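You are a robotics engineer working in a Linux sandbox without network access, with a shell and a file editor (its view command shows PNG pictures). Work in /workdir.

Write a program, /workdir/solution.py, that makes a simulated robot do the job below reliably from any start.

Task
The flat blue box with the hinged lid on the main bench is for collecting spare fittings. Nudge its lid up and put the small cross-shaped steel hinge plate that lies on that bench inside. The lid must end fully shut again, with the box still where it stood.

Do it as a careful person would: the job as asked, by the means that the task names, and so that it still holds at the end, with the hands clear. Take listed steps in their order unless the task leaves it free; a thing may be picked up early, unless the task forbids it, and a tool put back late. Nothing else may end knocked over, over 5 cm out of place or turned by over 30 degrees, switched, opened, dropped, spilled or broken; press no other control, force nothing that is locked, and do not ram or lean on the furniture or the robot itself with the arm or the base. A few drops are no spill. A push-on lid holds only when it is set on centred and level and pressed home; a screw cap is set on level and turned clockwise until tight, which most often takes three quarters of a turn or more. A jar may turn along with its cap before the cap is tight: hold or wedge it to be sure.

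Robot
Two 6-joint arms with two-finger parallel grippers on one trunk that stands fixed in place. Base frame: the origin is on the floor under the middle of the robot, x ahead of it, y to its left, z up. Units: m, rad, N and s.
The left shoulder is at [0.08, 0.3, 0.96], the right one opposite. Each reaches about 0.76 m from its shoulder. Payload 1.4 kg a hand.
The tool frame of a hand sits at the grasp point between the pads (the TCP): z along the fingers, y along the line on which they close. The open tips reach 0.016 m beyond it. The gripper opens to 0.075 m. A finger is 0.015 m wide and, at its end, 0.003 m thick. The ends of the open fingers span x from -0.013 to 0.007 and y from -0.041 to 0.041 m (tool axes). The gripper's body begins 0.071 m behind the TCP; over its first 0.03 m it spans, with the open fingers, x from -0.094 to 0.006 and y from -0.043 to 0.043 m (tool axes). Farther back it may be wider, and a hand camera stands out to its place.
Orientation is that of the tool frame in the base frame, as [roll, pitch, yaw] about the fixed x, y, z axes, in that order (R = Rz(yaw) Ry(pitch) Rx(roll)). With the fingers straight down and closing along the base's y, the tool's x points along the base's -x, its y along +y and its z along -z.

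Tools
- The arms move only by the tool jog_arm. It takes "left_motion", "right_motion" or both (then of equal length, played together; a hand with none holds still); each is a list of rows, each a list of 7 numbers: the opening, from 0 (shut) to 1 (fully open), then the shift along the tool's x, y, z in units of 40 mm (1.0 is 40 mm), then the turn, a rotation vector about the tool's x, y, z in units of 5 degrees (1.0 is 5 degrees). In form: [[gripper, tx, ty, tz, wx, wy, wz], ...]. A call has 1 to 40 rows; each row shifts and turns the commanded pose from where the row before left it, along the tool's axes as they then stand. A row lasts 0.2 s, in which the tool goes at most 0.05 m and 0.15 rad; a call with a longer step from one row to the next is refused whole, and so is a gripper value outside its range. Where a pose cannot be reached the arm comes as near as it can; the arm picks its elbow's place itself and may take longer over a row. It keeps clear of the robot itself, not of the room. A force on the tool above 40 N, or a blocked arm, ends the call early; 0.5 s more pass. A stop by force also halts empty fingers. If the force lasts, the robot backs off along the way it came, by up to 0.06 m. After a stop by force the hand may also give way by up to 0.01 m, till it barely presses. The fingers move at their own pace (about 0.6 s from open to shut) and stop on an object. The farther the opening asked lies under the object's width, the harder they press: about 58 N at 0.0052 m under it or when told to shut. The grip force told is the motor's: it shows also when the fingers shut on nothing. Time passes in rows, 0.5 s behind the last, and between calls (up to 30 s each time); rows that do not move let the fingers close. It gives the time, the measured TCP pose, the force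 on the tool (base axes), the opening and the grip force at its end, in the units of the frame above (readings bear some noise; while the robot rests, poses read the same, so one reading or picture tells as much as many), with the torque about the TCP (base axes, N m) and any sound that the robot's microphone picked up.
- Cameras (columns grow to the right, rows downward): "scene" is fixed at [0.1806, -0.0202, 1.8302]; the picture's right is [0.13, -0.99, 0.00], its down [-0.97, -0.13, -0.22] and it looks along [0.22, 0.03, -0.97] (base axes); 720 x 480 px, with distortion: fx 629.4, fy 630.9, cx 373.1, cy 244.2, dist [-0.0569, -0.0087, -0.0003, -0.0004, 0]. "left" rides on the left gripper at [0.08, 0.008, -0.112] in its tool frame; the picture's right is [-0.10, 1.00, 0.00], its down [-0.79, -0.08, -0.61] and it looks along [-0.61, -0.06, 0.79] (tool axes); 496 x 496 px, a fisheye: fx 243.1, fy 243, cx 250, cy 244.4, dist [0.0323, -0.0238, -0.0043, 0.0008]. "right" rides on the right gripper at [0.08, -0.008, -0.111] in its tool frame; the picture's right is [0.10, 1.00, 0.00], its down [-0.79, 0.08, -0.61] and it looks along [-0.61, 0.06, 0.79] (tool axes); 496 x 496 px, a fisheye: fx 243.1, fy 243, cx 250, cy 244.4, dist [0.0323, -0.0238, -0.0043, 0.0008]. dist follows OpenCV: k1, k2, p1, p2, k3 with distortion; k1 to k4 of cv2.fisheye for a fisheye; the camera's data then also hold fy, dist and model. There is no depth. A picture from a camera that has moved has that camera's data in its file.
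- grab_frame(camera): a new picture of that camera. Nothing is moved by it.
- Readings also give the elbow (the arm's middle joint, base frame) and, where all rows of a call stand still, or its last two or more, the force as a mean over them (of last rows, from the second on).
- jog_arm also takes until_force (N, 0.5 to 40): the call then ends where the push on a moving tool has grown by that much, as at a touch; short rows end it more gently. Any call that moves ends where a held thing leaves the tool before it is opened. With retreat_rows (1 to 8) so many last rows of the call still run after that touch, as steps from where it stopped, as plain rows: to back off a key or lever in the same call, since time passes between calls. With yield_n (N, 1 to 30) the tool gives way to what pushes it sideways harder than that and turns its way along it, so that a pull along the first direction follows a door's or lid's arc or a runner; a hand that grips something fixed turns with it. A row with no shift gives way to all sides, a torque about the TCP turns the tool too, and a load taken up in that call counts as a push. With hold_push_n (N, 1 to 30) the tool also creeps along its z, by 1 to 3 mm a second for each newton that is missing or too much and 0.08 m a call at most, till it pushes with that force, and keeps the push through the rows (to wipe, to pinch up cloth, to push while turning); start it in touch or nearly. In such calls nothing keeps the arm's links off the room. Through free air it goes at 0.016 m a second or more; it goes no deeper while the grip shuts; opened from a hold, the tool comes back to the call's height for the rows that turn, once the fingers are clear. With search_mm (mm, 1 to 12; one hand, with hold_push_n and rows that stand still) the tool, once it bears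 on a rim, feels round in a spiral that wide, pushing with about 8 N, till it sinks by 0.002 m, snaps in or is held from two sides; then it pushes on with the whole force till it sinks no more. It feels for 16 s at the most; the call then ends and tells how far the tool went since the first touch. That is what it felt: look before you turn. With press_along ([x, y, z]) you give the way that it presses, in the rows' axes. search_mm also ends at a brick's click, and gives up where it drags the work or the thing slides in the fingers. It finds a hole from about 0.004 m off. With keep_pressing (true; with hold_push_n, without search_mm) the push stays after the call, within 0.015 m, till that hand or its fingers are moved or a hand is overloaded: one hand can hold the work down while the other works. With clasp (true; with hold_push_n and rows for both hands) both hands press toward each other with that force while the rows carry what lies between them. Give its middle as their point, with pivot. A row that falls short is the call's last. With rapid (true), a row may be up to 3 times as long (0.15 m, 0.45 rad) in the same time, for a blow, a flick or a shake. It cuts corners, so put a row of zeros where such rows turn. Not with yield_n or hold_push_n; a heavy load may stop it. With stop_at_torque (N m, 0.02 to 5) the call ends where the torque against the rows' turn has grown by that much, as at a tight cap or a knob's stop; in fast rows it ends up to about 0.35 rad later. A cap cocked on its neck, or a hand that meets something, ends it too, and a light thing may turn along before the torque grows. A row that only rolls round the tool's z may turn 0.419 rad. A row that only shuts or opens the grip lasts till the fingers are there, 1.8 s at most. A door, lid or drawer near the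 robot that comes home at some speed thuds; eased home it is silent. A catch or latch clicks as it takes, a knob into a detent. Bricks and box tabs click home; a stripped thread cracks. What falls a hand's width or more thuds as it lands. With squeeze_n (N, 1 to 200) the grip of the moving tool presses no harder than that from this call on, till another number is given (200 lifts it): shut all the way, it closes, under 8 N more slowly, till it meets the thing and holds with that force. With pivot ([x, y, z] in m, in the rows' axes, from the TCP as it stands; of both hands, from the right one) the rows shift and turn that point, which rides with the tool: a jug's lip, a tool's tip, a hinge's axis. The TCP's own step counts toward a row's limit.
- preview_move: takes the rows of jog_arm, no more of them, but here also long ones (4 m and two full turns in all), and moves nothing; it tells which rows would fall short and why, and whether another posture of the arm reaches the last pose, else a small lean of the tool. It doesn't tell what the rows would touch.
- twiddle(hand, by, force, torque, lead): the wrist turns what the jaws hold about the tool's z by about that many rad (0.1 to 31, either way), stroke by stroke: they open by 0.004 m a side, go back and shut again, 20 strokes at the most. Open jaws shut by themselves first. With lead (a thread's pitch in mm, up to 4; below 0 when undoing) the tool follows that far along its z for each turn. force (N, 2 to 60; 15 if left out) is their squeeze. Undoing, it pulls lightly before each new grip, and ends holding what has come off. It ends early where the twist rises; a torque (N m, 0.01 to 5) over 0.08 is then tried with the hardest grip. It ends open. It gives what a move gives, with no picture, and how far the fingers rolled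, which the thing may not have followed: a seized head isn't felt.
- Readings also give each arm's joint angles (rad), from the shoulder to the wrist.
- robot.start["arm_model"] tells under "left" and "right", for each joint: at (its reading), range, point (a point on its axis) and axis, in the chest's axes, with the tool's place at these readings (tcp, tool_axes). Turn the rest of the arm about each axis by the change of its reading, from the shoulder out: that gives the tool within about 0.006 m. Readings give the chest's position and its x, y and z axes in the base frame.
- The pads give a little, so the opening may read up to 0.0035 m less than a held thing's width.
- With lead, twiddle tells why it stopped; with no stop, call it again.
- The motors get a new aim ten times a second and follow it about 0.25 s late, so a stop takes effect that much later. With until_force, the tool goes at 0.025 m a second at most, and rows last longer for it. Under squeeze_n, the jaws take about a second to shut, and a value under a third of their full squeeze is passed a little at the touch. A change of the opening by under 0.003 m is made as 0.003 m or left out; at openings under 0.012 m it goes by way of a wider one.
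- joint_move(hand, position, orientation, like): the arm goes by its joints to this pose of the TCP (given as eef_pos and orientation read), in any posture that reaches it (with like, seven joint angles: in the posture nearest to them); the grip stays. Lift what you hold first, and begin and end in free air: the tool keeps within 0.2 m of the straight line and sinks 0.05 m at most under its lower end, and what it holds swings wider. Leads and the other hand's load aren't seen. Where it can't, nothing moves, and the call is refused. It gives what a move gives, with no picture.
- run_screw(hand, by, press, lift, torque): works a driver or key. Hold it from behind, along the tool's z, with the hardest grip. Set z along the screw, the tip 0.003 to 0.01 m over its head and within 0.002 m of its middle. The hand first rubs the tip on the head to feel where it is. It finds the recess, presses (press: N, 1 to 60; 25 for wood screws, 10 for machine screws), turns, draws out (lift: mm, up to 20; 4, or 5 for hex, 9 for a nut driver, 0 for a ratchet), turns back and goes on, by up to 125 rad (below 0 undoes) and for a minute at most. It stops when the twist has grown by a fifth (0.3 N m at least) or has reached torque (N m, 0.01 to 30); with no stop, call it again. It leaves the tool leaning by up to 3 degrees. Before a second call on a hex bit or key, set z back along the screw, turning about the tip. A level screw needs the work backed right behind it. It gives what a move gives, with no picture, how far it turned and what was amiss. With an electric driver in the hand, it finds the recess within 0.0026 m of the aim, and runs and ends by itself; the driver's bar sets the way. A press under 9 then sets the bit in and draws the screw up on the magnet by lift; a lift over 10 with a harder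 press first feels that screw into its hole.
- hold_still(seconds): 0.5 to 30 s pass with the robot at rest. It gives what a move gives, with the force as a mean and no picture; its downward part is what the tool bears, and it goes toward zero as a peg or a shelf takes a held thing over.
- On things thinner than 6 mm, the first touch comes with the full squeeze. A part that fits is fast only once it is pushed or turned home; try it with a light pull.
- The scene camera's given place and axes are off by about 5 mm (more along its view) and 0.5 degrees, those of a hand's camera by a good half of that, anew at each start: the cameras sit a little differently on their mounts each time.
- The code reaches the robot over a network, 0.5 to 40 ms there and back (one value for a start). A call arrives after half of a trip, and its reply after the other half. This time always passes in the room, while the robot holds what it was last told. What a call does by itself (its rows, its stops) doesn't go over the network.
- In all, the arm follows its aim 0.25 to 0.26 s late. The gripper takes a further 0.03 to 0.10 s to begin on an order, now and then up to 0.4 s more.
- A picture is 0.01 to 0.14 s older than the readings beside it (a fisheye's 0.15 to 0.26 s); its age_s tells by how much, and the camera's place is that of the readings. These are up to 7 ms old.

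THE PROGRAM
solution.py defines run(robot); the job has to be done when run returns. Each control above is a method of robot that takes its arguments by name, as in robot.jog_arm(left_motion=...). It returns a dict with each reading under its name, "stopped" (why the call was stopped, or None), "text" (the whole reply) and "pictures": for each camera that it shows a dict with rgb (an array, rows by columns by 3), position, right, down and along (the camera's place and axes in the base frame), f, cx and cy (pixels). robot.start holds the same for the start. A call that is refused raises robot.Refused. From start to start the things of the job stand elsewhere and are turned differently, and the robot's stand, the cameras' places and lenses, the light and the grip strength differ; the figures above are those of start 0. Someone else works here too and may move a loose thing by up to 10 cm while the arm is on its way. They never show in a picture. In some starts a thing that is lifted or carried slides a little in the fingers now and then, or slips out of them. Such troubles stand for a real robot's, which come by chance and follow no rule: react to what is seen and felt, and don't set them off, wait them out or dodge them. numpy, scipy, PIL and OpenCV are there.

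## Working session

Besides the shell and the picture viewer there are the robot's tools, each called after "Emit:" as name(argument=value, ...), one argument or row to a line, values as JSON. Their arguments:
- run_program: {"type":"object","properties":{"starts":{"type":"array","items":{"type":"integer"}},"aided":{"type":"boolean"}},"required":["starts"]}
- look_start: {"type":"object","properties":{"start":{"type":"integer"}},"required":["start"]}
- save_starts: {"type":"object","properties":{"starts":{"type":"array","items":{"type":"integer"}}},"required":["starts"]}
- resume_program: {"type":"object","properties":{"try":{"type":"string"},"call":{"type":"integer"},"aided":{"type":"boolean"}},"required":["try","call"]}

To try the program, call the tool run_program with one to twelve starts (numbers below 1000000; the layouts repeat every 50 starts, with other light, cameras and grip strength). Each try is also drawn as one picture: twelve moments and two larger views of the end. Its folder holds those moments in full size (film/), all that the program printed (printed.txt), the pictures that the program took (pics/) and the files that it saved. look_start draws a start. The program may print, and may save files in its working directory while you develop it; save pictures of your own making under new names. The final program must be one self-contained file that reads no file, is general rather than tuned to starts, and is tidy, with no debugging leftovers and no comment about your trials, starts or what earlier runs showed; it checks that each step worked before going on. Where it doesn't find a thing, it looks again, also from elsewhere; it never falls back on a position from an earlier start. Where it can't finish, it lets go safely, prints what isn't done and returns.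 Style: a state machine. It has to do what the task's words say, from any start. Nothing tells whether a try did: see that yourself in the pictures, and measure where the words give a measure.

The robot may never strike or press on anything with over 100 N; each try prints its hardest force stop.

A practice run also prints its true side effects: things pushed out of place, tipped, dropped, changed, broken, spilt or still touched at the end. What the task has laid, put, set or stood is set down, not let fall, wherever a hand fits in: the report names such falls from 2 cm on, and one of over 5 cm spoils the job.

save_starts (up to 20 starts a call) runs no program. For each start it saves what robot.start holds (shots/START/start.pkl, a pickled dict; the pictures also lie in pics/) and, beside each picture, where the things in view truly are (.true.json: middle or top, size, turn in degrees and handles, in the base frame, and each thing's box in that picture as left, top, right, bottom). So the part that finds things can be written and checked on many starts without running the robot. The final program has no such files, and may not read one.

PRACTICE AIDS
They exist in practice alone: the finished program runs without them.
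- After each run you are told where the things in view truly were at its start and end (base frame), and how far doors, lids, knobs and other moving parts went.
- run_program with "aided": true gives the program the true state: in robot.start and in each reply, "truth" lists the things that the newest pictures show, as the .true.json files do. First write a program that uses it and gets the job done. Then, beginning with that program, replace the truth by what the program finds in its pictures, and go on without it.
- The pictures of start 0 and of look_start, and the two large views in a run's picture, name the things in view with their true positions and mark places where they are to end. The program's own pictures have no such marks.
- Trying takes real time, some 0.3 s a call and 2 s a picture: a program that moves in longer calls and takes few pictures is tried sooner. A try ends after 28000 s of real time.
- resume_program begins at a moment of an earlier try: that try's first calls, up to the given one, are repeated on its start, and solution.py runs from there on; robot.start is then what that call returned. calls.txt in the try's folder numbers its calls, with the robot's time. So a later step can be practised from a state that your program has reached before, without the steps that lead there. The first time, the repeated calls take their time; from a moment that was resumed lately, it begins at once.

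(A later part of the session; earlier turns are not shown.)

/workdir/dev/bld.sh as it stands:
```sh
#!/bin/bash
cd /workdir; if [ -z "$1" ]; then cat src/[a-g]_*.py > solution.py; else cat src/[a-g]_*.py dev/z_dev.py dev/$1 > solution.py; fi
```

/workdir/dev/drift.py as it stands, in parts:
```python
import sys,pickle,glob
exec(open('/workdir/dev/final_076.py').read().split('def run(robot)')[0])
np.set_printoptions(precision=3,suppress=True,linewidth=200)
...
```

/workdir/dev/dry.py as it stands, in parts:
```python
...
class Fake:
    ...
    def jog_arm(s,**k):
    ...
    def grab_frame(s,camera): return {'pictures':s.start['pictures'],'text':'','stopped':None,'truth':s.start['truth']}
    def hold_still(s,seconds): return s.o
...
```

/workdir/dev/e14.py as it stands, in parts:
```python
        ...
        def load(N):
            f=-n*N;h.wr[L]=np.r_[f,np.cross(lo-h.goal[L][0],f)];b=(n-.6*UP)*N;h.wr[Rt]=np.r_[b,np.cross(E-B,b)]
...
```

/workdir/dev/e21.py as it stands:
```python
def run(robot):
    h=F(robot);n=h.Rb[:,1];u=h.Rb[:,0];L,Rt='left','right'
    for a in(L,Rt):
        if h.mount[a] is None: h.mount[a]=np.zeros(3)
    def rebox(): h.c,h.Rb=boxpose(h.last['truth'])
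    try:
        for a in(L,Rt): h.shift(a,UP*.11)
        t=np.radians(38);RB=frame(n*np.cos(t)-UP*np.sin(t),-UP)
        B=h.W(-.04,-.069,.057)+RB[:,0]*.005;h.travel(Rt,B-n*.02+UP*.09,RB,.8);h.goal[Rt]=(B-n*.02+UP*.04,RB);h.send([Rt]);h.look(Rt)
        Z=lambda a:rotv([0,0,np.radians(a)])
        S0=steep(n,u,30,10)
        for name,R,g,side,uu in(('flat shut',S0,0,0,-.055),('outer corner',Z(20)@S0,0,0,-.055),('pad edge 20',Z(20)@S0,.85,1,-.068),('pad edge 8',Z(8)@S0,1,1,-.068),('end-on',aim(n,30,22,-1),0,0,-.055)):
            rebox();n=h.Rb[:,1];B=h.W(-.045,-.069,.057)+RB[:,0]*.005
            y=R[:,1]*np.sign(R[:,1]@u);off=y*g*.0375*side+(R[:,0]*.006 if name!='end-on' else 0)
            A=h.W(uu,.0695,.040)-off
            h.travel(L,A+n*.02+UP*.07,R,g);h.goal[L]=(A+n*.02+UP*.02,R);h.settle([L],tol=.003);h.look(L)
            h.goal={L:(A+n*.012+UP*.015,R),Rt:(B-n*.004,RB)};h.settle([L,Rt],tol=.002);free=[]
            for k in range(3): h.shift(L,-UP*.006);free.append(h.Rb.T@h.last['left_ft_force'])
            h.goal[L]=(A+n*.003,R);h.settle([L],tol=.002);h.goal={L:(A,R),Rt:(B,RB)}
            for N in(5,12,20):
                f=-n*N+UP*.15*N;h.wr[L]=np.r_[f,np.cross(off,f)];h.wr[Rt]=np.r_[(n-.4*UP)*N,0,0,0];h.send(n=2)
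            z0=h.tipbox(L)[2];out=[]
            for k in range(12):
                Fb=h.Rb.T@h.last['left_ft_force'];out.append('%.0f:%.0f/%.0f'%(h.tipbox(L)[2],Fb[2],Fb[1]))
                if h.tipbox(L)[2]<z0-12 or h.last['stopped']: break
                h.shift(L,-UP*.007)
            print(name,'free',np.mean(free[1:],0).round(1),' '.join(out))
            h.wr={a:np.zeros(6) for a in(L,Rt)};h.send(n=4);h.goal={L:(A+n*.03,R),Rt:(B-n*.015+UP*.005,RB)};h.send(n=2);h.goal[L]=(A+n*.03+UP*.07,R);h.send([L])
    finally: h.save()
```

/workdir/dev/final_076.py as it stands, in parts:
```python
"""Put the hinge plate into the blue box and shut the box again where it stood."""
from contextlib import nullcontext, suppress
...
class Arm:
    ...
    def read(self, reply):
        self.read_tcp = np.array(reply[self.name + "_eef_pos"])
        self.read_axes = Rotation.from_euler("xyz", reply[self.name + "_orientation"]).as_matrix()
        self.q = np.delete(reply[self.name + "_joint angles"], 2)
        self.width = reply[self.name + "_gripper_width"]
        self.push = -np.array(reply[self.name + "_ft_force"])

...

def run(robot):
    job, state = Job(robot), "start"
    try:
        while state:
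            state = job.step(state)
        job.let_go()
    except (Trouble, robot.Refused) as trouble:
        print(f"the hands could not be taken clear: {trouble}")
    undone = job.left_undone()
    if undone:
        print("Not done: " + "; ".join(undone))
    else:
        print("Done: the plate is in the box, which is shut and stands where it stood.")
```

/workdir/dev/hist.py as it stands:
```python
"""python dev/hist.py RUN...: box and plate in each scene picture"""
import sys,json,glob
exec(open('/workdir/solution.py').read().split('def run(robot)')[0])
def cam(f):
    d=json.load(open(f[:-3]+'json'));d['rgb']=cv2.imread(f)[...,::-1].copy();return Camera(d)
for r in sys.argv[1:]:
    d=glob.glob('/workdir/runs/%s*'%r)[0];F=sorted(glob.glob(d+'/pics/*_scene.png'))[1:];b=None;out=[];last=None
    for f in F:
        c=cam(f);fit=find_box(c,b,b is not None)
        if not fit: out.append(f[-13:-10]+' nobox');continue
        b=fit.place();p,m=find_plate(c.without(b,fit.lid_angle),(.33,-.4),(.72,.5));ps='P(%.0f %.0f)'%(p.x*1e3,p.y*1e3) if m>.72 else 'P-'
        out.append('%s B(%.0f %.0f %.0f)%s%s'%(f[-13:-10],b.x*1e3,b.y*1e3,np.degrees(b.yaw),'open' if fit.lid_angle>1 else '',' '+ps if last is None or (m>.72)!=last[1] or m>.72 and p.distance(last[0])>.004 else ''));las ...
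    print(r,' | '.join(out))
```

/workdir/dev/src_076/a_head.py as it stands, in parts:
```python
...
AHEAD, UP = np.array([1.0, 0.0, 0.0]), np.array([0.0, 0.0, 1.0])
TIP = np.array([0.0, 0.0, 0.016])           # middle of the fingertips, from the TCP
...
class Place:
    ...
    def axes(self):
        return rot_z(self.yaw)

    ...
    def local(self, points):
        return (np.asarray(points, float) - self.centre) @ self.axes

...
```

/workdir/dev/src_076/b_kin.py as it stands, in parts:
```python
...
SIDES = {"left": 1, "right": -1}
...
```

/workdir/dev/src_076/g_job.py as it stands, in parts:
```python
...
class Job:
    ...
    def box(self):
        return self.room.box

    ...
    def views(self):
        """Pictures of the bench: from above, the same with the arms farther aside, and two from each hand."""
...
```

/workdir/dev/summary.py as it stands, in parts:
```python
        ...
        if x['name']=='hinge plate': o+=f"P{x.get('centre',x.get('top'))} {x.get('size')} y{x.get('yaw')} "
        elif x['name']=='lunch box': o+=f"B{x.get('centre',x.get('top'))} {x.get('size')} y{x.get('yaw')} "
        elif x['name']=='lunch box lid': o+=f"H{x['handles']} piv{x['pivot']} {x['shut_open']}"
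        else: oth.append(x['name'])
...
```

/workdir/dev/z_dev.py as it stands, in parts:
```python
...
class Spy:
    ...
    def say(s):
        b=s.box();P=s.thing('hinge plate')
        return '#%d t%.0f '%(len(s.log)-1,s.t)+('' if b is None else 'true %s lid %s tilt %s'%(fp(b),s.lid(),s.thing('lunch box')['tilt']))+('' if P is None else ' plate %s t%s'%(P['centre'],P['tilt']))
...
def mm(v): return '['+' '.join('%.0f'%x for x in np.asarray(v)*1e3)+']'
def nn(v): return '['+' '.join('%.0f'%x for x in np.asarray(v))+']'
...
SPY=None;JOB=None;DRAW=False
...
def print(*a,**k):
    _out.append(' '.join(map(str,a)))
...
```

View /tmp/a.png

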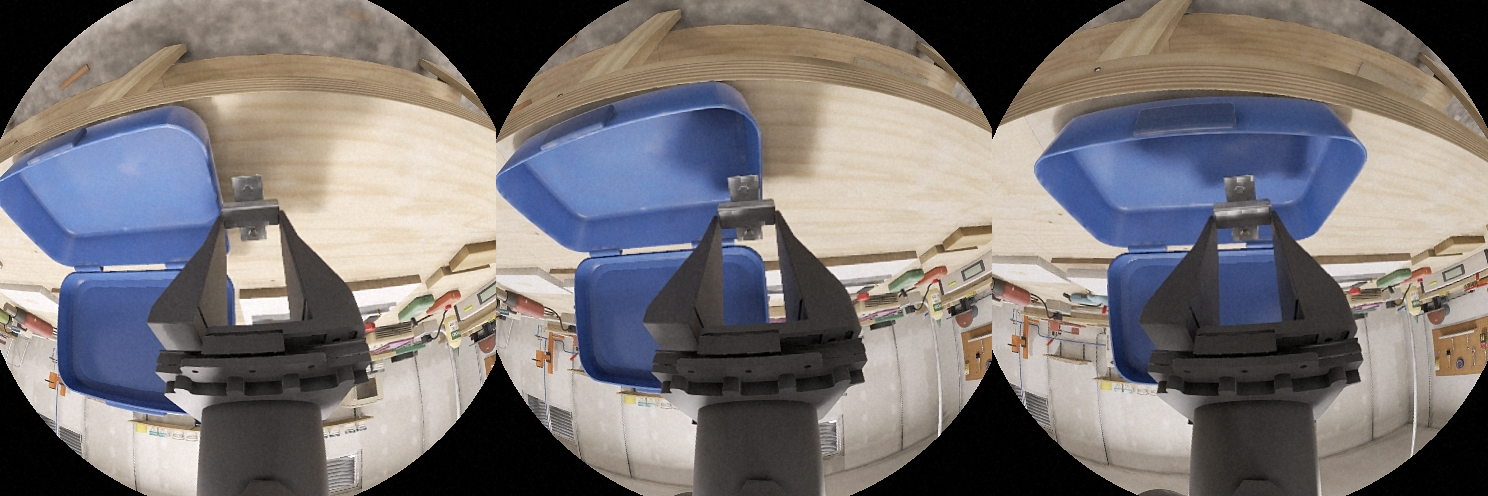

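```bash
cd /workdir && python - <<'E'
import pickle,glob
exec(open('/workdir/dev/final_076.py').read().split('def run(robot)')[0])
for d in sorted(glob.glob('runs/0[67]*/log.pkl')):
    if int(d[5:8])<64: continue
    L=pickle.load(open(d,'rb'));out=[];b0=None
    for i,(n,k,o) in enumerate(L):
        T={t['name']:t for t in o.get('truth') or [] if 'centre' in t}
        B,P,Ld=T.get('lunch box'),T.get('hinge plate'),T.get('lunch box lid')
        if n!='jog_arm' or not(B and P and Ld) or Ld['now']<90 or P['centre'][2]<.912: continue
        dy=abs(P['centre'][1]-B['centre'][1]);t=np.radians(P['tilt']);low=(P['centre'][2]-.88-.0045*np.cos(t)-.025*np.sin(t))*1e3
        b0=b0 or B['centre']
        if dy<.14: out.append('%.0f:%.0f'%(dy*1e3,low));b1=B['centre']
    if out: print(d[5:-8],' '.join(out),'| box moved %.0f'%(np.linalg.norm(np.subtract(b1,b0))*1e3))
E
python dev/hist.py 076_start2004 076_start2005 076_start2006 076_start2007 076_start2011 076_start2019 076_start2021 076_start2024 076_start2028 076_start2029 | sed -E 's/ P\([^)]*\)| P-//g' | python -c "
import sys
for l in sys.stdin:
    p=l.strip().split(' | ');k=[i for i,x in enumerate(p) if 'open' in x];print(l.split()[0],p[k[0]-1:k[-1]+2])"
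```

```text
065_start72 94:62 93:55 34:53 | box moved 0
067_start17 124:49 93:55 60:54 28:55 | box moved 0
067_start322 130:45 84:57 83:60 81:53 41:52 3:52 | box moved 0
067_start372 121:42 121:48 94:66 91:61 57:55 24:54 | box moved 0
071_start33 86:61 85:55 29:54 | box moved 0
071_start34 109:58 106:49 51:55 4:53 | box moved 0
073_start117 108:52 69:52 28:54 | box moved 0
073_start139 136:50 93:55 44:65 43:52 2:52 | box moved 0
077_start2001 123:52 125:44 93:48 29:42 | box moved 14
077_start2018 107:56 107:52 69:53 32:52 | box moved 0
076_start2004 ['163 B(490 10 90)', '213 B(493 8 91)open', '226 B(493 8 91)open', '288 B(493 8 91)open', '325 B(495 8 92)']
076_start2005 ['124 B(486 -9 90)', '180 B(488 -4 89)open', '232 B(488 -4 89)open', '271 B(489 -4 90)']
076_start2006 ['139 B(484 -5 95)', '196 B(487 -0 95)open', '245 B(487 -0 95)open', '281 B(489 0 95)']
076_start2007 ['100 B(522 -7 89)', '160 B(526 -2 89)open', '215 B(526 -2 89)open', '255 B(512 276 117)']
076_start2011 ['177 B(474 4 92)', '226 B(477 -3 92)open', '290 B(477 -3 92)open', '323 B(479 -3 92)']
076_start2019 ['168 B(486 4 91)', '218 B(488 2 92)open', '265 B(488 2 92)open', '303 B(489 3 91)']
076_start2021 ['175 B(485 7 89)', '226 B(485 2 90)open', '269 B(485 2 90)open', '305 B(486 3 90)']
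076_start2024 ['112 B(476 1 91)', '164 B(478 -4 91)open', '212 B(479 -6 92)open', '245 B(480 -6 91)']
076_start2028 ['155 B(490 14 87)', '212 B(491 20 87)open', '266 B(491 20 87)open', '304 B(493 22 85)']
076_start2029 ['111 B(482 -8 90)', '165 B(483 -12 90)open', '238 B(483 -13 90)open', '276 B(485 -12 90)']
```

```bash
cd /workdir && python dev/hist.py 076_start2007; ls runs/076_start2007/pics | grep png | tail -22 | tr '\n' ' '; python - <<'E'
import cv2,glob
F=[f for f in sorted(glob.glob('/workdir/runs/076_start2007/pics/*_scene.png')) if int(f[-13:-10])>=215][:3]
print(F);cv2.imwrite('/tmp/a.png',cv2.resize(cv2.hconcat([cv2.imread(f) for f in F]),None,fx=.75,fy=.75))
E
```

```text
076_start2007 003 B(534 -78 122) P(596 305) | 032 B(517 5 122) | 060 B(517 -8 90) | 100 B(522 -7 89) | 160 B(526 -2 89)open | 215 B(526 -2 89)open P- | 255 B(512 276 117) | 281 B(520 -2 115) | 305 B(518 -3 89) | 325 B(518 -3 89) | 348 B(517 9 123) | 374 B(541 -82 120) | 397 B(539 -77 123)
219_right.png 223_left.png 224_right.png 255_scene.png 258_left.png 281_scene.png 284_left.png 285_right.png 305_scene.png 308_left.png 309_right.png 323_right.png 325_scene.png 328_left.png 329_right.png 348_scene.png 351_left.png 352_right.png 374_scene.png 377_left.png 378_right.png 397_scene.png ['/workdir/runs/076_start2007/pics/215_scene.png', '/workdir/runs/076_start2007/pics/255_scene.png', '/workdir/runs/076_start2007/pics/281_scene.png']
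```

View /tmp/a.png

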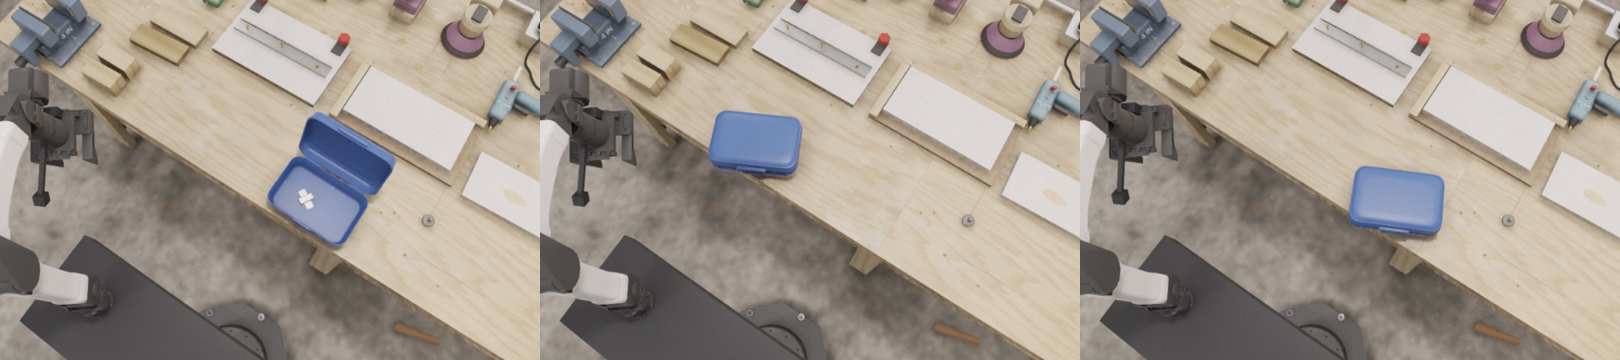

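```bash
cd /workdir && cat > dev/seq.py <<'E'
"""python dev/seq.py RUN FROM TO: durations of calls"""
import sys,glob
L=[l.split() for l in open(glob.glob('/workdir/runs/%s*/calls.txt'%sys.argv[1])[0])];t=0;out=[]
for l in L:
    if int(sys.argv[2])<=int(l[0])<=int(sys.argv[3]): out.append(l[0]+':'+('%.1f'%(float(l[1])-t) if l[3]=='jog_arm' else l[3][0].upper()))
    t=float(l[1])
print(' '.join(out))
E
python dev/seq.py 076_start2007 185 245; python - <<'E'
import cv2,glob
F=[f for f in sorted(glob.glob('/workdir/runs/076_start2007/pics/*.png')) if 216<=int(f.split('/')[-1][:3])<=224]
print([f[-13:] for f in F]);cv2.imwrite('/tmp/a.png',cv2.resize(cv2.hconcat([cv2.imread(f) for f in F]),None,fx=.8,fy=.8))
E
grep -B3 -A1 "^lower_lid ->" runs/0[67]*/full.txt | cut -c6-150 | grep -v '^$' | tail -42
```

```text
185:5.0 186:G 187:5.6 188:H 189:G 190:G 191:1.5 192:0.7 193:H 194:G 195:G 196:1.0 197:0.9 198:0.7 199:0.7 200:0.7 201:0.7 202:1.2 203:0.9 204:0.7 205:2.1 206:0.9 207:0.8 208:1.1 209:0.9 210:0.7 211:0.9 212:0.7 213:1.1 214:0.7 215:0.9 216:0.7 217:1.0 218:0.7 219:0.7 220:1.1 221:0.9 222:3.6 223:G 224:5.2 225:H 226:G 227:1.2 228:0.7 229:0.8 230:0.7 231:0.7 232:1.5 233:1.1 234:1.3 235:1.2 236:1.1 237:1.1 238:1.1 239:1.1 240:1.1 241:1.3 242:0.9 243:1.1 244:1.1 245:0.7
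['/218_left.png', '219_right.png', '/223_left.png', '224_right.png']
071_start49/full.txt:lower_lid -> see_box #263 t315 true (498 -7 -268.9) lid 2.6 tilt 0 plate [0.483, 0.02, 0.888] t0
071_start49/full.txt-see_box -> press_lid seen (498 -6 91.7) lid 0 votes 164 #265 t319  plate [0.483, 0.02, 0.888] t0
073_start117/full.txt-     264 (501 -24 -269.4) 17.7 | [96 16 58] p[1 -0 -2] w74 | [-97 16 60] p[-2 -2 -1] w75
073_start117/full.txt-     265 (501 -24 -269.4) 13.9 | [98 18 53] p[0 1 -2] w74 | [-97 16 58] p[-0 -1 -1] w75
073_start117/full.txt-     266 (501 -24 -269.4) 9.6 | [103 17 48] p[0 0 -2] w74 | [-101 17 51] p[-1 -0 -2] w75
073_start117/full.txt:lower_lid -> see_box #269 t308 true (501 -24 -269.4) lid 2.6 tilt 0 plate [0.483, 0.006, 0.888] t0
073_start117/full.txt-see_box -> press_lid seen (495 -18 91.5) lid 0 votes 162 #271 t312  plate [0.483, 0.006, 0.888] t0
073_start139/full.txt-     203 (521 0 -267.1) 20.2 | [90 15 65] p[1 0 -2] w75 | [-90 15 64] p[1 2 -2] w75
073_start139/full.txt-     204 (521 0 -267.1) 14.3 | [96 16 54] p[0 -2 -3] w75 | [-96 17 56] p[-0 1 -2] w75
073_start139/full.txt-     205 (521 0 -267.1) 10.1 | [101 17 50] p[2 4 -2] w75 | [-100 17 52] p[0 -1 -2] w75
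073_start139/full.txt:lower_lid -> see_box #208 t244 true (521 0 -267.1) lid 2.6 tilt 0 plate [0.506, 0.001, 0.888] t0
073_start139/full.txt-see_box -> press_lid seen (528 5 93.4) lid 0 votes 100 #210 t248  plate [0.506, 0.001, 0.888] t0
073_start15/full.txt-     273 (479 -12 -268.3) 14.8 | [95 16 56] p[0 -0 -2] w75 | [-98 19 56] p[-1 -5 -0] w74
073_start15/full.txt-     274 (479 -12 -268.3) 14.8 | [-97 18 52] p[-1 -6 0] w74
073_start15/full.txt-     275 (479 -12 -268.3) 10.5 | [101 16 51] p[0 -0 -2] w75 | [-101 15 52] p[-1 -5 0] w74
073_start15/full.txt:lower_lid -> see_box #278 t320 true (479 -12 -268.9) lid 2.6 tilt 0 plate [0.463, 0.018, 0.888] t0
073_start15/full.txt-see_box -> press_lid seen (489 -16 91.6) lid 0 votes 107 #280 t324  plate [0.463, 0.018, 0.888] t0
073_start41/full.txt-     242 (494 0 88.9) 15.7 | [97 16 60] p[1 1 -1] w75 | [-96 16 60] p[-0 4 -1] w75
073_start41/full.txt-     243 (494 0 88.9) 14.4 | [97 17 58] p[1 -2 -1] w75 | [-96 17 58] p[-1 3 -2] w75
073_start41/full.txt-     244 (494 0 88.9) 8.6 | [101 16 50] p[0 -0 -2] w75 | [-101 16 50] p[-1 -1 -1] w75
073_start41/full.txt:lower_lid -> see_box #247 t291 true (494 0 88.9) lid 2.6 tilt 0 plate [0.479, 0.028, 0.888] t0
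073_start41/full.txt-see_box -> press_lid seen (480 5 88.9) lid 0 votes 151 #249 t295  plate [0.479, 0.028, 0.888] t0
073_start45/full.txt-     342 (488 4 -268.9) 14.6 | [96 16 61] p[2 -0 -2] w75 | [-97 16 57] p[-1 -1 -1] w75
073_start45/full.txt-     343 (488 4 -268.9) 14.5 | [97 17 56] p[1 -0 -1] w75
073_start45/full.txt-     344 (488 4 -268.9) 10.2 | [102 16 52] p[1 -1 -2] w75 | [-102 16 52] p[-2 -0 -1] w75
073_start45/full.txt:lower_lid -> see_box #347 t421 true (488 4 -268.9) lid 2.6 tilt 0 plate [0.482, 0.029, 0.888] t0
073_start45/full.txt-see_box -> press_lid seen (489 9 91.0) lid 0 votes 347 #349 t425  plate [0.482, 0.029, 0.888] t0
073_start47/full.txt-     275 (491 6 -268.3) 17.4 | [97 16 60] p[1 2 -1] w75 | [-97 16 61] p[-0 3 -1] w74
073_start47/full.txt-     276 (491 6 -268.3) 14.9 | [97 17 56] p[-0 -1 -2] w75 | [-97 17 56] p[-0 -2 -2] w74
073_start47/full.txt-     277 (491 6 -268.3) 10.4 | [103 16 52] p[-0 -0 -2] w75 | [-102 17 51] p[-1 1 -2] w74
073_start47/full.txt:lower_lid -> see_box #280 t328 true (491 6 -268.3) lid 2.6 tilt 0 plate [0.474, 0.035, 0.888] t0
073_start47/full.txt-see_box -> press_lid seen (486 -7 91.5) lid 0 votes 201 #282 t332  plate [0.474, 0.035, 0.888] t0
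077_start2001/full.txt-     234 (517 -28 -266.0) 17.5 | [96 15 61] p[1 0 -1] w75 | [-95 16 59] p[-1 1 -2] w75
077_start2001/full.txt-     235 (517 -28 -265.4) 14.7 | [97 18 54] p[1 -3 -3] w75 | [-98 16 55] p[-2 -3 -1] w75
077_start2001/full.txt-     236 (518 -28 -265.4) 9.8 | [102 18 49] p[0 0 -2] w75 | [-103 16 50] p[-0 4 1] w75
077_start2001/full.txt:lower_lid -> see_box #239 t284 true (517 -29 -265.4) lid 2.6 tilt 0 plate [0.502, 0.001, 0.888] t0
077_start2001/full.txt-see_box -> press_lid seen (514 -27 94.5) lid 0 votes 168 #241 t288  plate [0.502, 0.001, 0.888] t0
077_start2018/full.txt-     270 (484 -10 89.4) 15.5 | [96 16 59] p[0 2 -2] w75 | [-96 15 59] p[-1 -0 -0] w75
077_start2018/full.txt-     271 (484 -10 89.4) 13.2 | [97 17 55] p[0 1 -2] w75 | [-95 17 55] p[-0 3 -0] w74
077_start2018/full.txt-     272 (484 -10 89.4) 10.3 | [101 17 52] p[-0 -3 -2] w75 | [-101 16 53] p[-0 -1 -2] w74
077_start2018/full.txt:lower_lid -> see_box #275 t315 true (484 -10 89.4) lid 2.6 tilt 0 plate [0.466, 0.019, 0.888] t0
077_start2018/full.txt-see_box -> press_lid seen (487 -10 89.8) lid 0 votes 151 #277 t318  plate [0.466, 0.019, 0.888] t0
```

View /tmp/a.png

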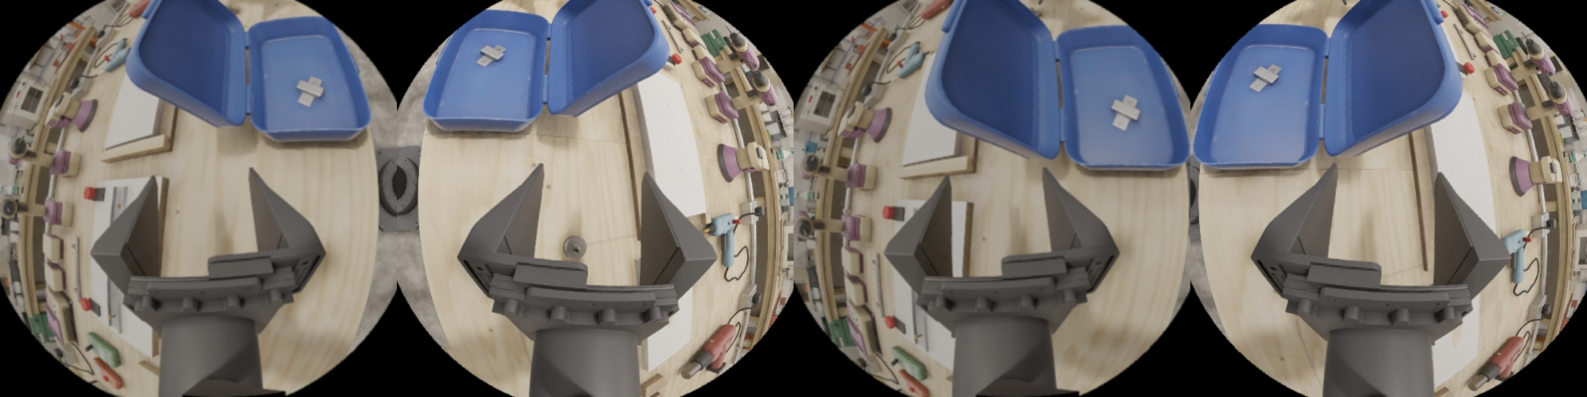

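```bash
cd /workdir && cat > dev/x8.py <<'E'
def resume_fix(robot): pass
def pose(o,h): return np.array(o[h+'_eef_pos']),Rotation.from_euler('xyz',o[h+'_orientation']).as_matrix()
def show(t,o,b):
    s=''
    for h,sd in SIDES.items():
        p,R=pose(o,h);c=min((p+R@(TIP+[.005,k*.039,0]) for k in(1,-1)),key=lambda c:c[2]);s+=' | %s %s F%s'%(h[0],mm(b.local(c)),nn(o[h+'_ft_force']))
    builtins.print(t,SPY.say()[:60],s)
def main(robot):
    o=robot.hold_still(seconds=.5);P=[robot.grab_frame(camera=h)['pictures'][h]['rgb'] for h in SIDES];robot.grab_frame(camera='scene');b=SPY.box()
    show('before',o,b)
    for n,d in WAY:
        o=robot.jog_arm(**{h+'_motion':[[1,*(pose(o,h)[1].T@(sd*b.axes[:,0]*d[0]+UP*d[1])/.04/n),0,0,0]]*n for h,sd in SIDES.items()});show('out',o,b)
    P+=[robot.grab_frame(camera=h)['pictures'][h]['rgb'] for h in SIDES];cv2.imwrite('views.png',np.hstack(P)[...,::-1])
WAY=[(1,(.035,0)),(2,(.02,0))]
E
dev/bld.sh x8.py
```

```text
(no output)
```

Emit:
resume_program(
  try="076_start2007",
  call=218,
  aided=true,
)

```text
start 2007: the program ran to its end; ended at 252 s after 8 calls; force stops 0; side effects: lunch box was pushed out of place; picture: runs/087_start2007/film.png
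truly, at the start (base frame, m): hinge plate middle [0.597, 0.305, 0.884], turned -111.0 degrees; round knob middle [0.635, -0.245, 0.892], turned 90.0 degrees; lunch box middle [0.535, -0.075, 0.901], turned -59.0 degrees; lunch box lid middle [0.533, -0.076, 0.947], turned to -0.0 degrees (shut 0.0, open 105.0); freshly glued block middle [0.51, 0.64, 0.905], turned -88.0 degrees; freshly glued block middle [0.57, 0.64, 0.905], turned -90.0 degrees; dark pine sample middle [0.675, 0.59, 0.89], turned -87.0 degrees; filled trim board middle [0.8, -0.4, 0.889], turned -88.0 degrees; middle runner screw middle [0.84, 0.3, 0.91], slid to 0.0 (shut 0.0, open 0.014)
truly, at the end (base frame, m): round knob middle [0.635, -0.245, 0.892], turned 90.0 degrees; lunch box lid middle [0.524, 0.018, 0.95], turned to 2.6 degrees (shut 0.0, open 105.0); lunch box middle [0.526, 0.018, 0.901], turned -91.0 degrees; marked drawer front middle [0.84, -0.08, 0.901], turned -90.0 degrees; middle runner screw middle [0.84, 0.3, 0.91], slid to 0.0 (shut 0.0, open 0.014); filled trim board middle [0.8, -0.4, 0.889], turned -88.0 degrees; left runner screw middle [0.84, 0.41, 0.91], slid to 0.0 (shut 0.0, open 0.014); dark pine sample middle [0.675, 0.59, 0.89], turned -87.0 degrees
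truly, parts that move: lunch box lid turns from 0 (shut) to 105 (open) degrees: -0 at the start, -0 to 105 on the way, 2.6 at the end; middle runner screw slides from 0 (shut) to 14 (open) mm: 0 at the start, 0 to 0 on the way, 0 at the end; vice handle turns from 0 (shut) to 1440 (open) degrees: -0 at the start, -0 to -0 on the way, -0 at the end; vice jaw slides from 0 (shut) to 24 (open) mm: -0 at the start, -0 to -0 on the way, -0 at the end; left runner screw slides from 0 (shut) to 14 (open) mm: 0 at the start, 0 to 0 on the way, 0 at the end; cordless drill chuck turns from 0 (shut) to 360 (open) degrees: 0 at the start, 0 to 0 on the way, 0 at the end; glue gun switch turns from -25 (shut) to 25 (open) degrees: -25 at the start, -25 to -25 on the way, -25 at the end; glue gun trigger slides from 0 (shut) to 9 (open) mm: -0 at the start, -0 to -0 on the way, -0 at the end
before #4 t250 true (527 2 -270.6) lid 10.2 tilt 0  | l [98 16 57] F[-2 -1 2] | r [-104 18 51] F[-0 0 2]
out #5 t251 true (526 18 88.9) lid 2.9 tilt 0  | l [138 17 49] F[-5 -2 -0] | r [-140 20 47] F[-6 2 -2]
out #6 t252 true (526 18 88.9) lid 2.6 tilt 0  | l [158 17 47] F[-6 -2 1] | r [-159 18 49] F[-5 1 -0]
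end #8 t252 true (526 18 88.9) lid 2.6 tilt 0 cpu 0
```

```bash
cd /workdir && sed -i 's/^WAY=.*/WAY=[(2,(.008,.012)),(2,(.008,.012)),(2,(.008,.012)),(2,(.008,.012))]/' dev/x8.py && dev/bld.sh x8.py
```

```text
(no output)
```

Emit:
resume_program(
  try="076_start2007",
  call=221,
  aided=true,
)

```text
start 2007: the program ran to its end; ended at 257 s after 10 calls; force stops 0; side effects: lunch box was pushed out of place; picture: runs/088_start2007/film.png
truly, at the start (base frame, m): hinge plate middle [0.597, 0.305, 0.884], turned -111.0 degrees; round knob middle [0.635, -0.245, 0.892], turned 90.0 degrees; lunch box middle [0.535, -0.075, 0.901], turned -59.0 degrees; lunch box lid middle [0.533, -0.076, 0.947], turned to -0.0 degrees (shut 0.0, open 105.0); freshly glued block middle [0.51, 0.64, 0.905], turned -88.0 degrees; freshly glued block middle [0.57, 0.64, 0.905], turned -90.0 degrees; dark pine sample middle [0.675, 0.59, 0.89], turned -87.0 degrees; filled trim board middle [0.8, -0.4, 0.889], turned -88.0 degrees; middle runner screw middle [0.84, 0.3, 0.91], slid to 0.0 (shut 0.0, open 0.014)
truly, at the end (base frame, m): lunch box lid middle [0.525, 0.062, 0.95], turned to 2.6 degrees (shut 0.0, open 105.0); round knob middle [0.635, -0.245, 0.892], turned 90.0 degrees; lunch box middle [0.526, 0.061, 0.902], turned -91.0 degrees; middle runner screw middle [0.84, 0.3, 0.91], slid to 0.0 (shut 0.0, open 0.014); marked drawer front middle [0.84, -0.08, 0.901], turned -90.0 degrees; filled trim board middle [0.8, -0.4, 0.889], turned -88.0 degrees; left runner screw middle [0.84, 0.41, 0.91], slid to 0.0 (shut 0.0, open 0.014); dark pine sample middle [0.675, 0.59, 0.89], turned -87.0 degrees; pale pine sample middle [0.75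, 0.58, 0.89], turned -90.0 degrees; freshly glued block middle [0.57, 0.64, 0.905], turned -90.0 degrees; freshly glued block middle [0.51, 0.64, 0.905], turned -88.0 degrees
truly, parts that move: lunch box lid turns from 0 (shut) to 105 (open) degrees: -0 at the start, -0 to 10.3 on the way, 2.6 at the end; middle runner screw slides from 0 (shut) to 14 (open) mm: 0 at the start, 0 to 0 on the way, 0 at the end; left runner screw slides from 0 (shut) to 14 (open) mm: 0 at the start, 0 to 0 on the way, 0 at the end
before #4 t253 true (527 59 88.3) lid 10.3 tilt 0  | l [98 17 56] F[-5 -2 0] | r [-217 17 47] F[-5 2 -0]
out #5 t254 true (526 61 88.9) lid 7.9 tilt 0  | l [108 19 58] F[-6 -2 -2] | r [-226 16 56] F[-4 2 -1]
out #6 t255 true (526 61 88.9) lid 2.6 tilt 0  | l [118 17 67] F[-3 -2 -0] | r [-234 16 64] F[-2 1 -2]
out #7 t256 true (526 61 88.9) lid 2.6 tilt 0  | l [126 16 77] F[-4 -2 -1] | r [-241 17 73] F[-1 -0 -2]
out #8 t257 true (526 61 88.9) lid 2.6 tilt 0  | l [134 16 87] F[-4 -1 -2] | r [-250 17 84] F[-0 0 -2]
end #10 t257 true (526 61 88.9) lid 2.6 tilt 0 cpu 0
```

```bash
cd /workdir && python - <<'E'
import cv2
a=cv2.imread('runs/087_start2007/views.png');b=cv2.imread('runs/088_start2007/views.png')
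c=lambda im,k:cv2.resize(im[60:330,k*496+110:k*496+400],None,fx=1.5,fy=1.5,interpolation=cv2.INTER_CUBIC)
cv2.imwrite('/tmp/a.png',cv2.hconcat([c(a,0),c(b,0),c(b,2)]))
E
```

```text
(no output)
```

View /tmp/a.png

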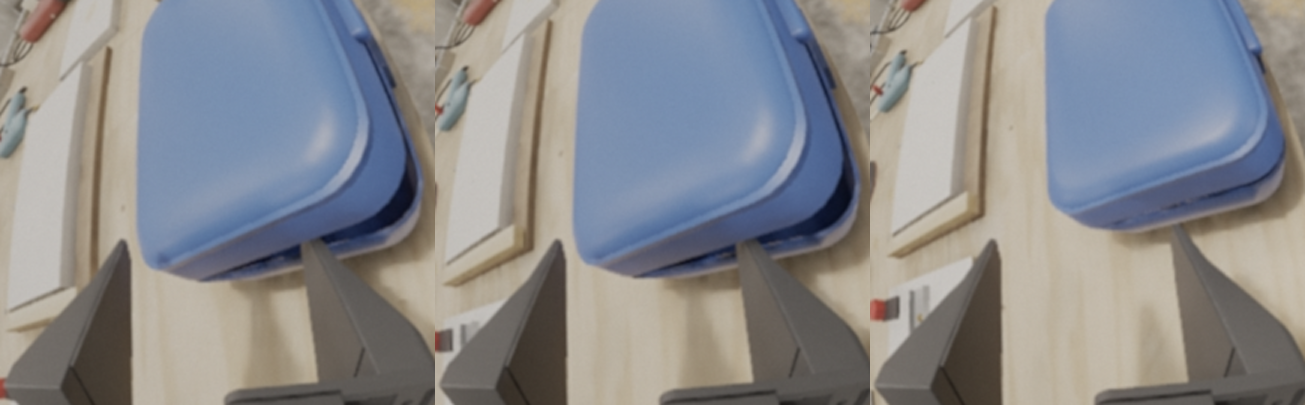

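```bash
cd /workdir && sed -i 's/^WAY=.*/WAY=[(1,(.025,.03)),(2,(.015,.015))]/' dev/x8.py && dev/bld.sh x8.py
```

```text
(no output)
```

Emit:
resume_program(
  try="076_start2007",
  call=218,
  aided=true,
)

```text
start 2007: the program ran to its end; ended at 252 s after 8 calls; force stops 0; side effects: lunch box was pushed out of place; picture: runs/089_start2007/film.png
truly, at the start (base frame, m): hinge plate middle [0.597, 0.305, 0.884], turned -111.0 degrees; round knob middle [0.635, -0.245, 0.892], turned 90.0 degrees; lunch box middle [0.535, -0.075, 0.901], turned -59.0 degrees; lunch box lid middle [0.533, -0.076, 0.947], turned to -0.0 degrees (shut 0.0, open 105.0); freshly glued block middle [0.51, 0.64, 0.905], turned -88.0 degrees; freshly glued block middle [0.57, 0.64, 0.905], turned -90.0 degrees; dark pine sample middle [0.675, 0.59, 0.89], turned -87.0 degrees; filled trim board middle [0.8, -0.4, 0.889], turned -88.0 degrees; middle runner screw middle [0.84, 0.3, 0.91], slid to 0.0 (shut 0.0, open 0.014)
truly, at the end (base frame, m): lunch box lid middle [0.525, 0.009, 0.95], turned to 2.6 degrees (shut 0.0, open 105.0); round knob middle [0.635, -0.245, 0.892], turned 90.0 degrees; lunch box middle [0.527, 0.009, 0.902], turned -91.0 degrees; marked drawer front middle [0.84, -0.08, 0.901], turned -90.0 degrees; middle runner screw middle [0.84, 0.3, 0.91], slid to 0.0 (shut 0.0, open 0.014); filled trim board middle [0.8, -0.4, 0.889], turned -88.0 degrees; left runner screw middle [0.84, 0.41, 0.91], slid to 0.0 (shut 0.0, open 0.014)
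truly, parts that move: lunch box lid turns from 0 (shut) to 105 (open) degrees: -0 at the start, -0 to 10.2 on the way, 2.6 at the end; middle runner screw slides from 0 (shut) to 14 (open) mm: 0 at the start, 0 to 0 on the way, 0 at the end; left runner screw slides from 0 (shut) to 14 (open) mm: 0 at the start, 0 to 0 on the way, 0 at the end
before #4 t250 true (527 2 -270.6) lid 10.2 tilt 0  | l [98 16 57] F[-2 -1 2] | r [-104 18 51] F[-0 0 2]
out #5 t251 true (527 9 89.4) lid 2.8 tilt 0  | l [129 17 63] F[-0 -2 -4] | r [-131 20 64] F[-0 1 -4]
out #6 t252 true (527 9 89.4) lid 2.6 tilt 0  | l [142 17 81] F[0 -0 -2] | r [-145 19 82] F[-1 2 -3]
end #8 t252 true (527 9 89.4) lid 2.6 tilt 0 cpu 0
```

```bash
cd /workdir && dev/bld.sh; python dev/seq.py 076_start2001 196 250; python - <<'E'
# slides between the last open view and the press, in the batch whose pictures are lost
import glob
for d in sorted(glob.glob('/workdir/runs/07[56]*')):
    L=[l.split() for l in open(d+'/calls.txt')];t=0;k=None
    for i,l in enumerate(L):
        dt=float(l[1])-t;t=float(l[1])
        if l[3]=='jog_arm' and 2.0<dt<2.35 and i>150 and L[i-1][3]=='jog_arm' and L[i+1][3]=='jog_arm' and L[i+8][3]=='jog_arm': k=i
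    s=''.join({'j':'.','h':'','g':'G'}[l[3][0]] for l in L[k:k+75]) if k else ''
    print(d[-8:],k,s)
E
```

```text
196:1.5 197:0.8 198:0.7 199:0.7 200:1.1 201:0.8 202:1.3 203:1.5 204:1.1 205:1.7 206:4.8 207:G 208:5.7 209:H 210:G 211:G 212:2.0 213:0.7 214:H 215:G 216:G 217:1.0 218:0.7 219:0.7 220:0.7 221:0.9 222:1.1 223:0.7 224:0.9 225:0.7 226:2.1 227:0.9 228:0.9 229:1.0 230:0.7 231:0.9 232:0.7 233:0.9 234:0.9 235:0.7 236:0.9 237:0.8 238:0.9 239:0.7 240:1.1 241:0.9 242:4.1 243:G 244:5.9 245:H 246:G 247:G 248:1.3 249:0.7 250:0.7
tart1003 256 ................G.GG........G.G.GG..................G.GG...............
tart1008 364 ................G.GG........G.G.GG................G.GG................G
tart1012 228 ................G.GG.......G.G.GG.................G.GG................
tart1014 360 ..................G.GG...........G.G.GG.............G.GG...............
tart1020 222 .................G.GG........G.G.GG............G.GG.................G.
tart1023 246 ................G.GG.......G.G.GG.................G.GG................G
tart1025 313 ................G.GG.........G.G.GG..................G.GG..............
tart1027 241 .................G.GG..........G.G.GG................G.GG..............
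tart1042 301 .................G.GG..........G.G.GG..................G.GG............
tart1044 270 ................G.GG..........G.G.GG.................G.GG..............
tart2001 225 .................G.GG..........G.GG.................G.GG................
tart2004 273 ................G.GG.........G.G.GG...............G.GG...............G.
tart2005 221 .................G.GG..........G.G.GG..................G.GG............
tart2006 232 ................G.GG.........G.G.GG................G.GG................
tart2007 204 ..................G.G....................G.GG..................G.GG.....
tart2011 272 ..............G.GG.......G.G.GG................G.GG................G.
tart2018 328 .................G.GG..................G.GG..........G.G.GG............
tart2019 251 .................G.GG............G.G.GG...................G.GG.........
tart2021 252 .................G.GG...........G.G.GG...................G.GG..........
tart2024 197 ................G.GG........G.G.GG....................G.GG.............
tart2028 253 ................G.GG..........G.G.GG.................G.GG.............G
tart2029 226 .................G.GG..........G.G.GG................G.GG.............G
```

```bash
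cd /workdir && dev/bld.sh x8.py
```

```text
(no output)
```

Emit:
resume_program(
  try="076_start2001",
  call=238,
  aided=true,
)

```text
start 2001: the program ran to its end; ended at 286 s after 8 calls; force stops 0; side effects: lunch box was pushed out of place; picture: runs/090_start2001/film.png
truly, at the start (base frame, m): hinge plate middle [0.478, 0.19, 0.884], turned -152.0 degrees; lunch box middle [0.536, -0.148, 0.901], turned -34.0 degrees; lunch box lid middle [0.535, -0.15, 0.947], turned to -0.0 degrees (shut 0.0, open 105.0); round knob middle [0.635, -0.401, 0.892], turned 90.0 degrees; freshly glued block middle [0.51, 0.59, 0.905], turned -88.0 degrees; freshly glued block middle [0.57, 0.59, 0.905], turned -90.0 degrees; dark pine sample middle [0.675, 0.54, 0.89], turned -87.0 degrees; pale pine sample middle [0.75, 0.53, 0.89], turned -90.0 degrees; filled trim board middle [0.8, -0.45, 0.889], turned -88.0 degrees
truly, at the end (base frame, m): lunch box lid middle [0.516, -0.019, 0.95], turned to 2.6 degrees (shut 0.0, open 105.0); lunch box middle [0.518, -0.018, 0.901], turned -84.0 degrees; round knob middle [0.635, -0.401, 0.892], turned 90.0 degrees; marked drawer front middle [0.84, -0.13, 0.901], turned -90.0 degrees; filled trim board middle [0.8, -0.45, 0.889], turned -88.0 degrees; left runner screw middle [0.84, 0.36, 0.91], slid to 0.0 (shut 0.0, open 0.014); dark pine sample middle [0.675, 0.54, 0.89], turned -87.0 degrees
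truly, parts that move: lunch box lid turns from 0 (shut) to 105 (open) degrees: -0 at the start, -0 to 105 on the way, 2.6 at the end; left runner screw slides from 0 (shut) to 14 (open) mm: 0 at the start, 0 to 0 on the way, 0 at the end
before #4 t284 true (518 -18 -264.2) lid 10.7 tilt 0  | l [98 11 56] F[-1 -0 1] | r [-98 13 60] F[-2 0 2]
out #5 t285 true (518 -18 -264.2) lid 2.7 tilt 0  | l [125 13 71] F[0 -1 -4] | r [-126 13 83] F[-6 2 -2]
out #6 t286 true (518 -18 -264.2) lid 2.6 tilt 0  | l [139 12 88] F[2 -1 -3] | r [-140 14 100] F[-5 2 -2]
end #8 t286 true (518 -18 -264.2) lid 2.6 tilt 0 cpu 0
```

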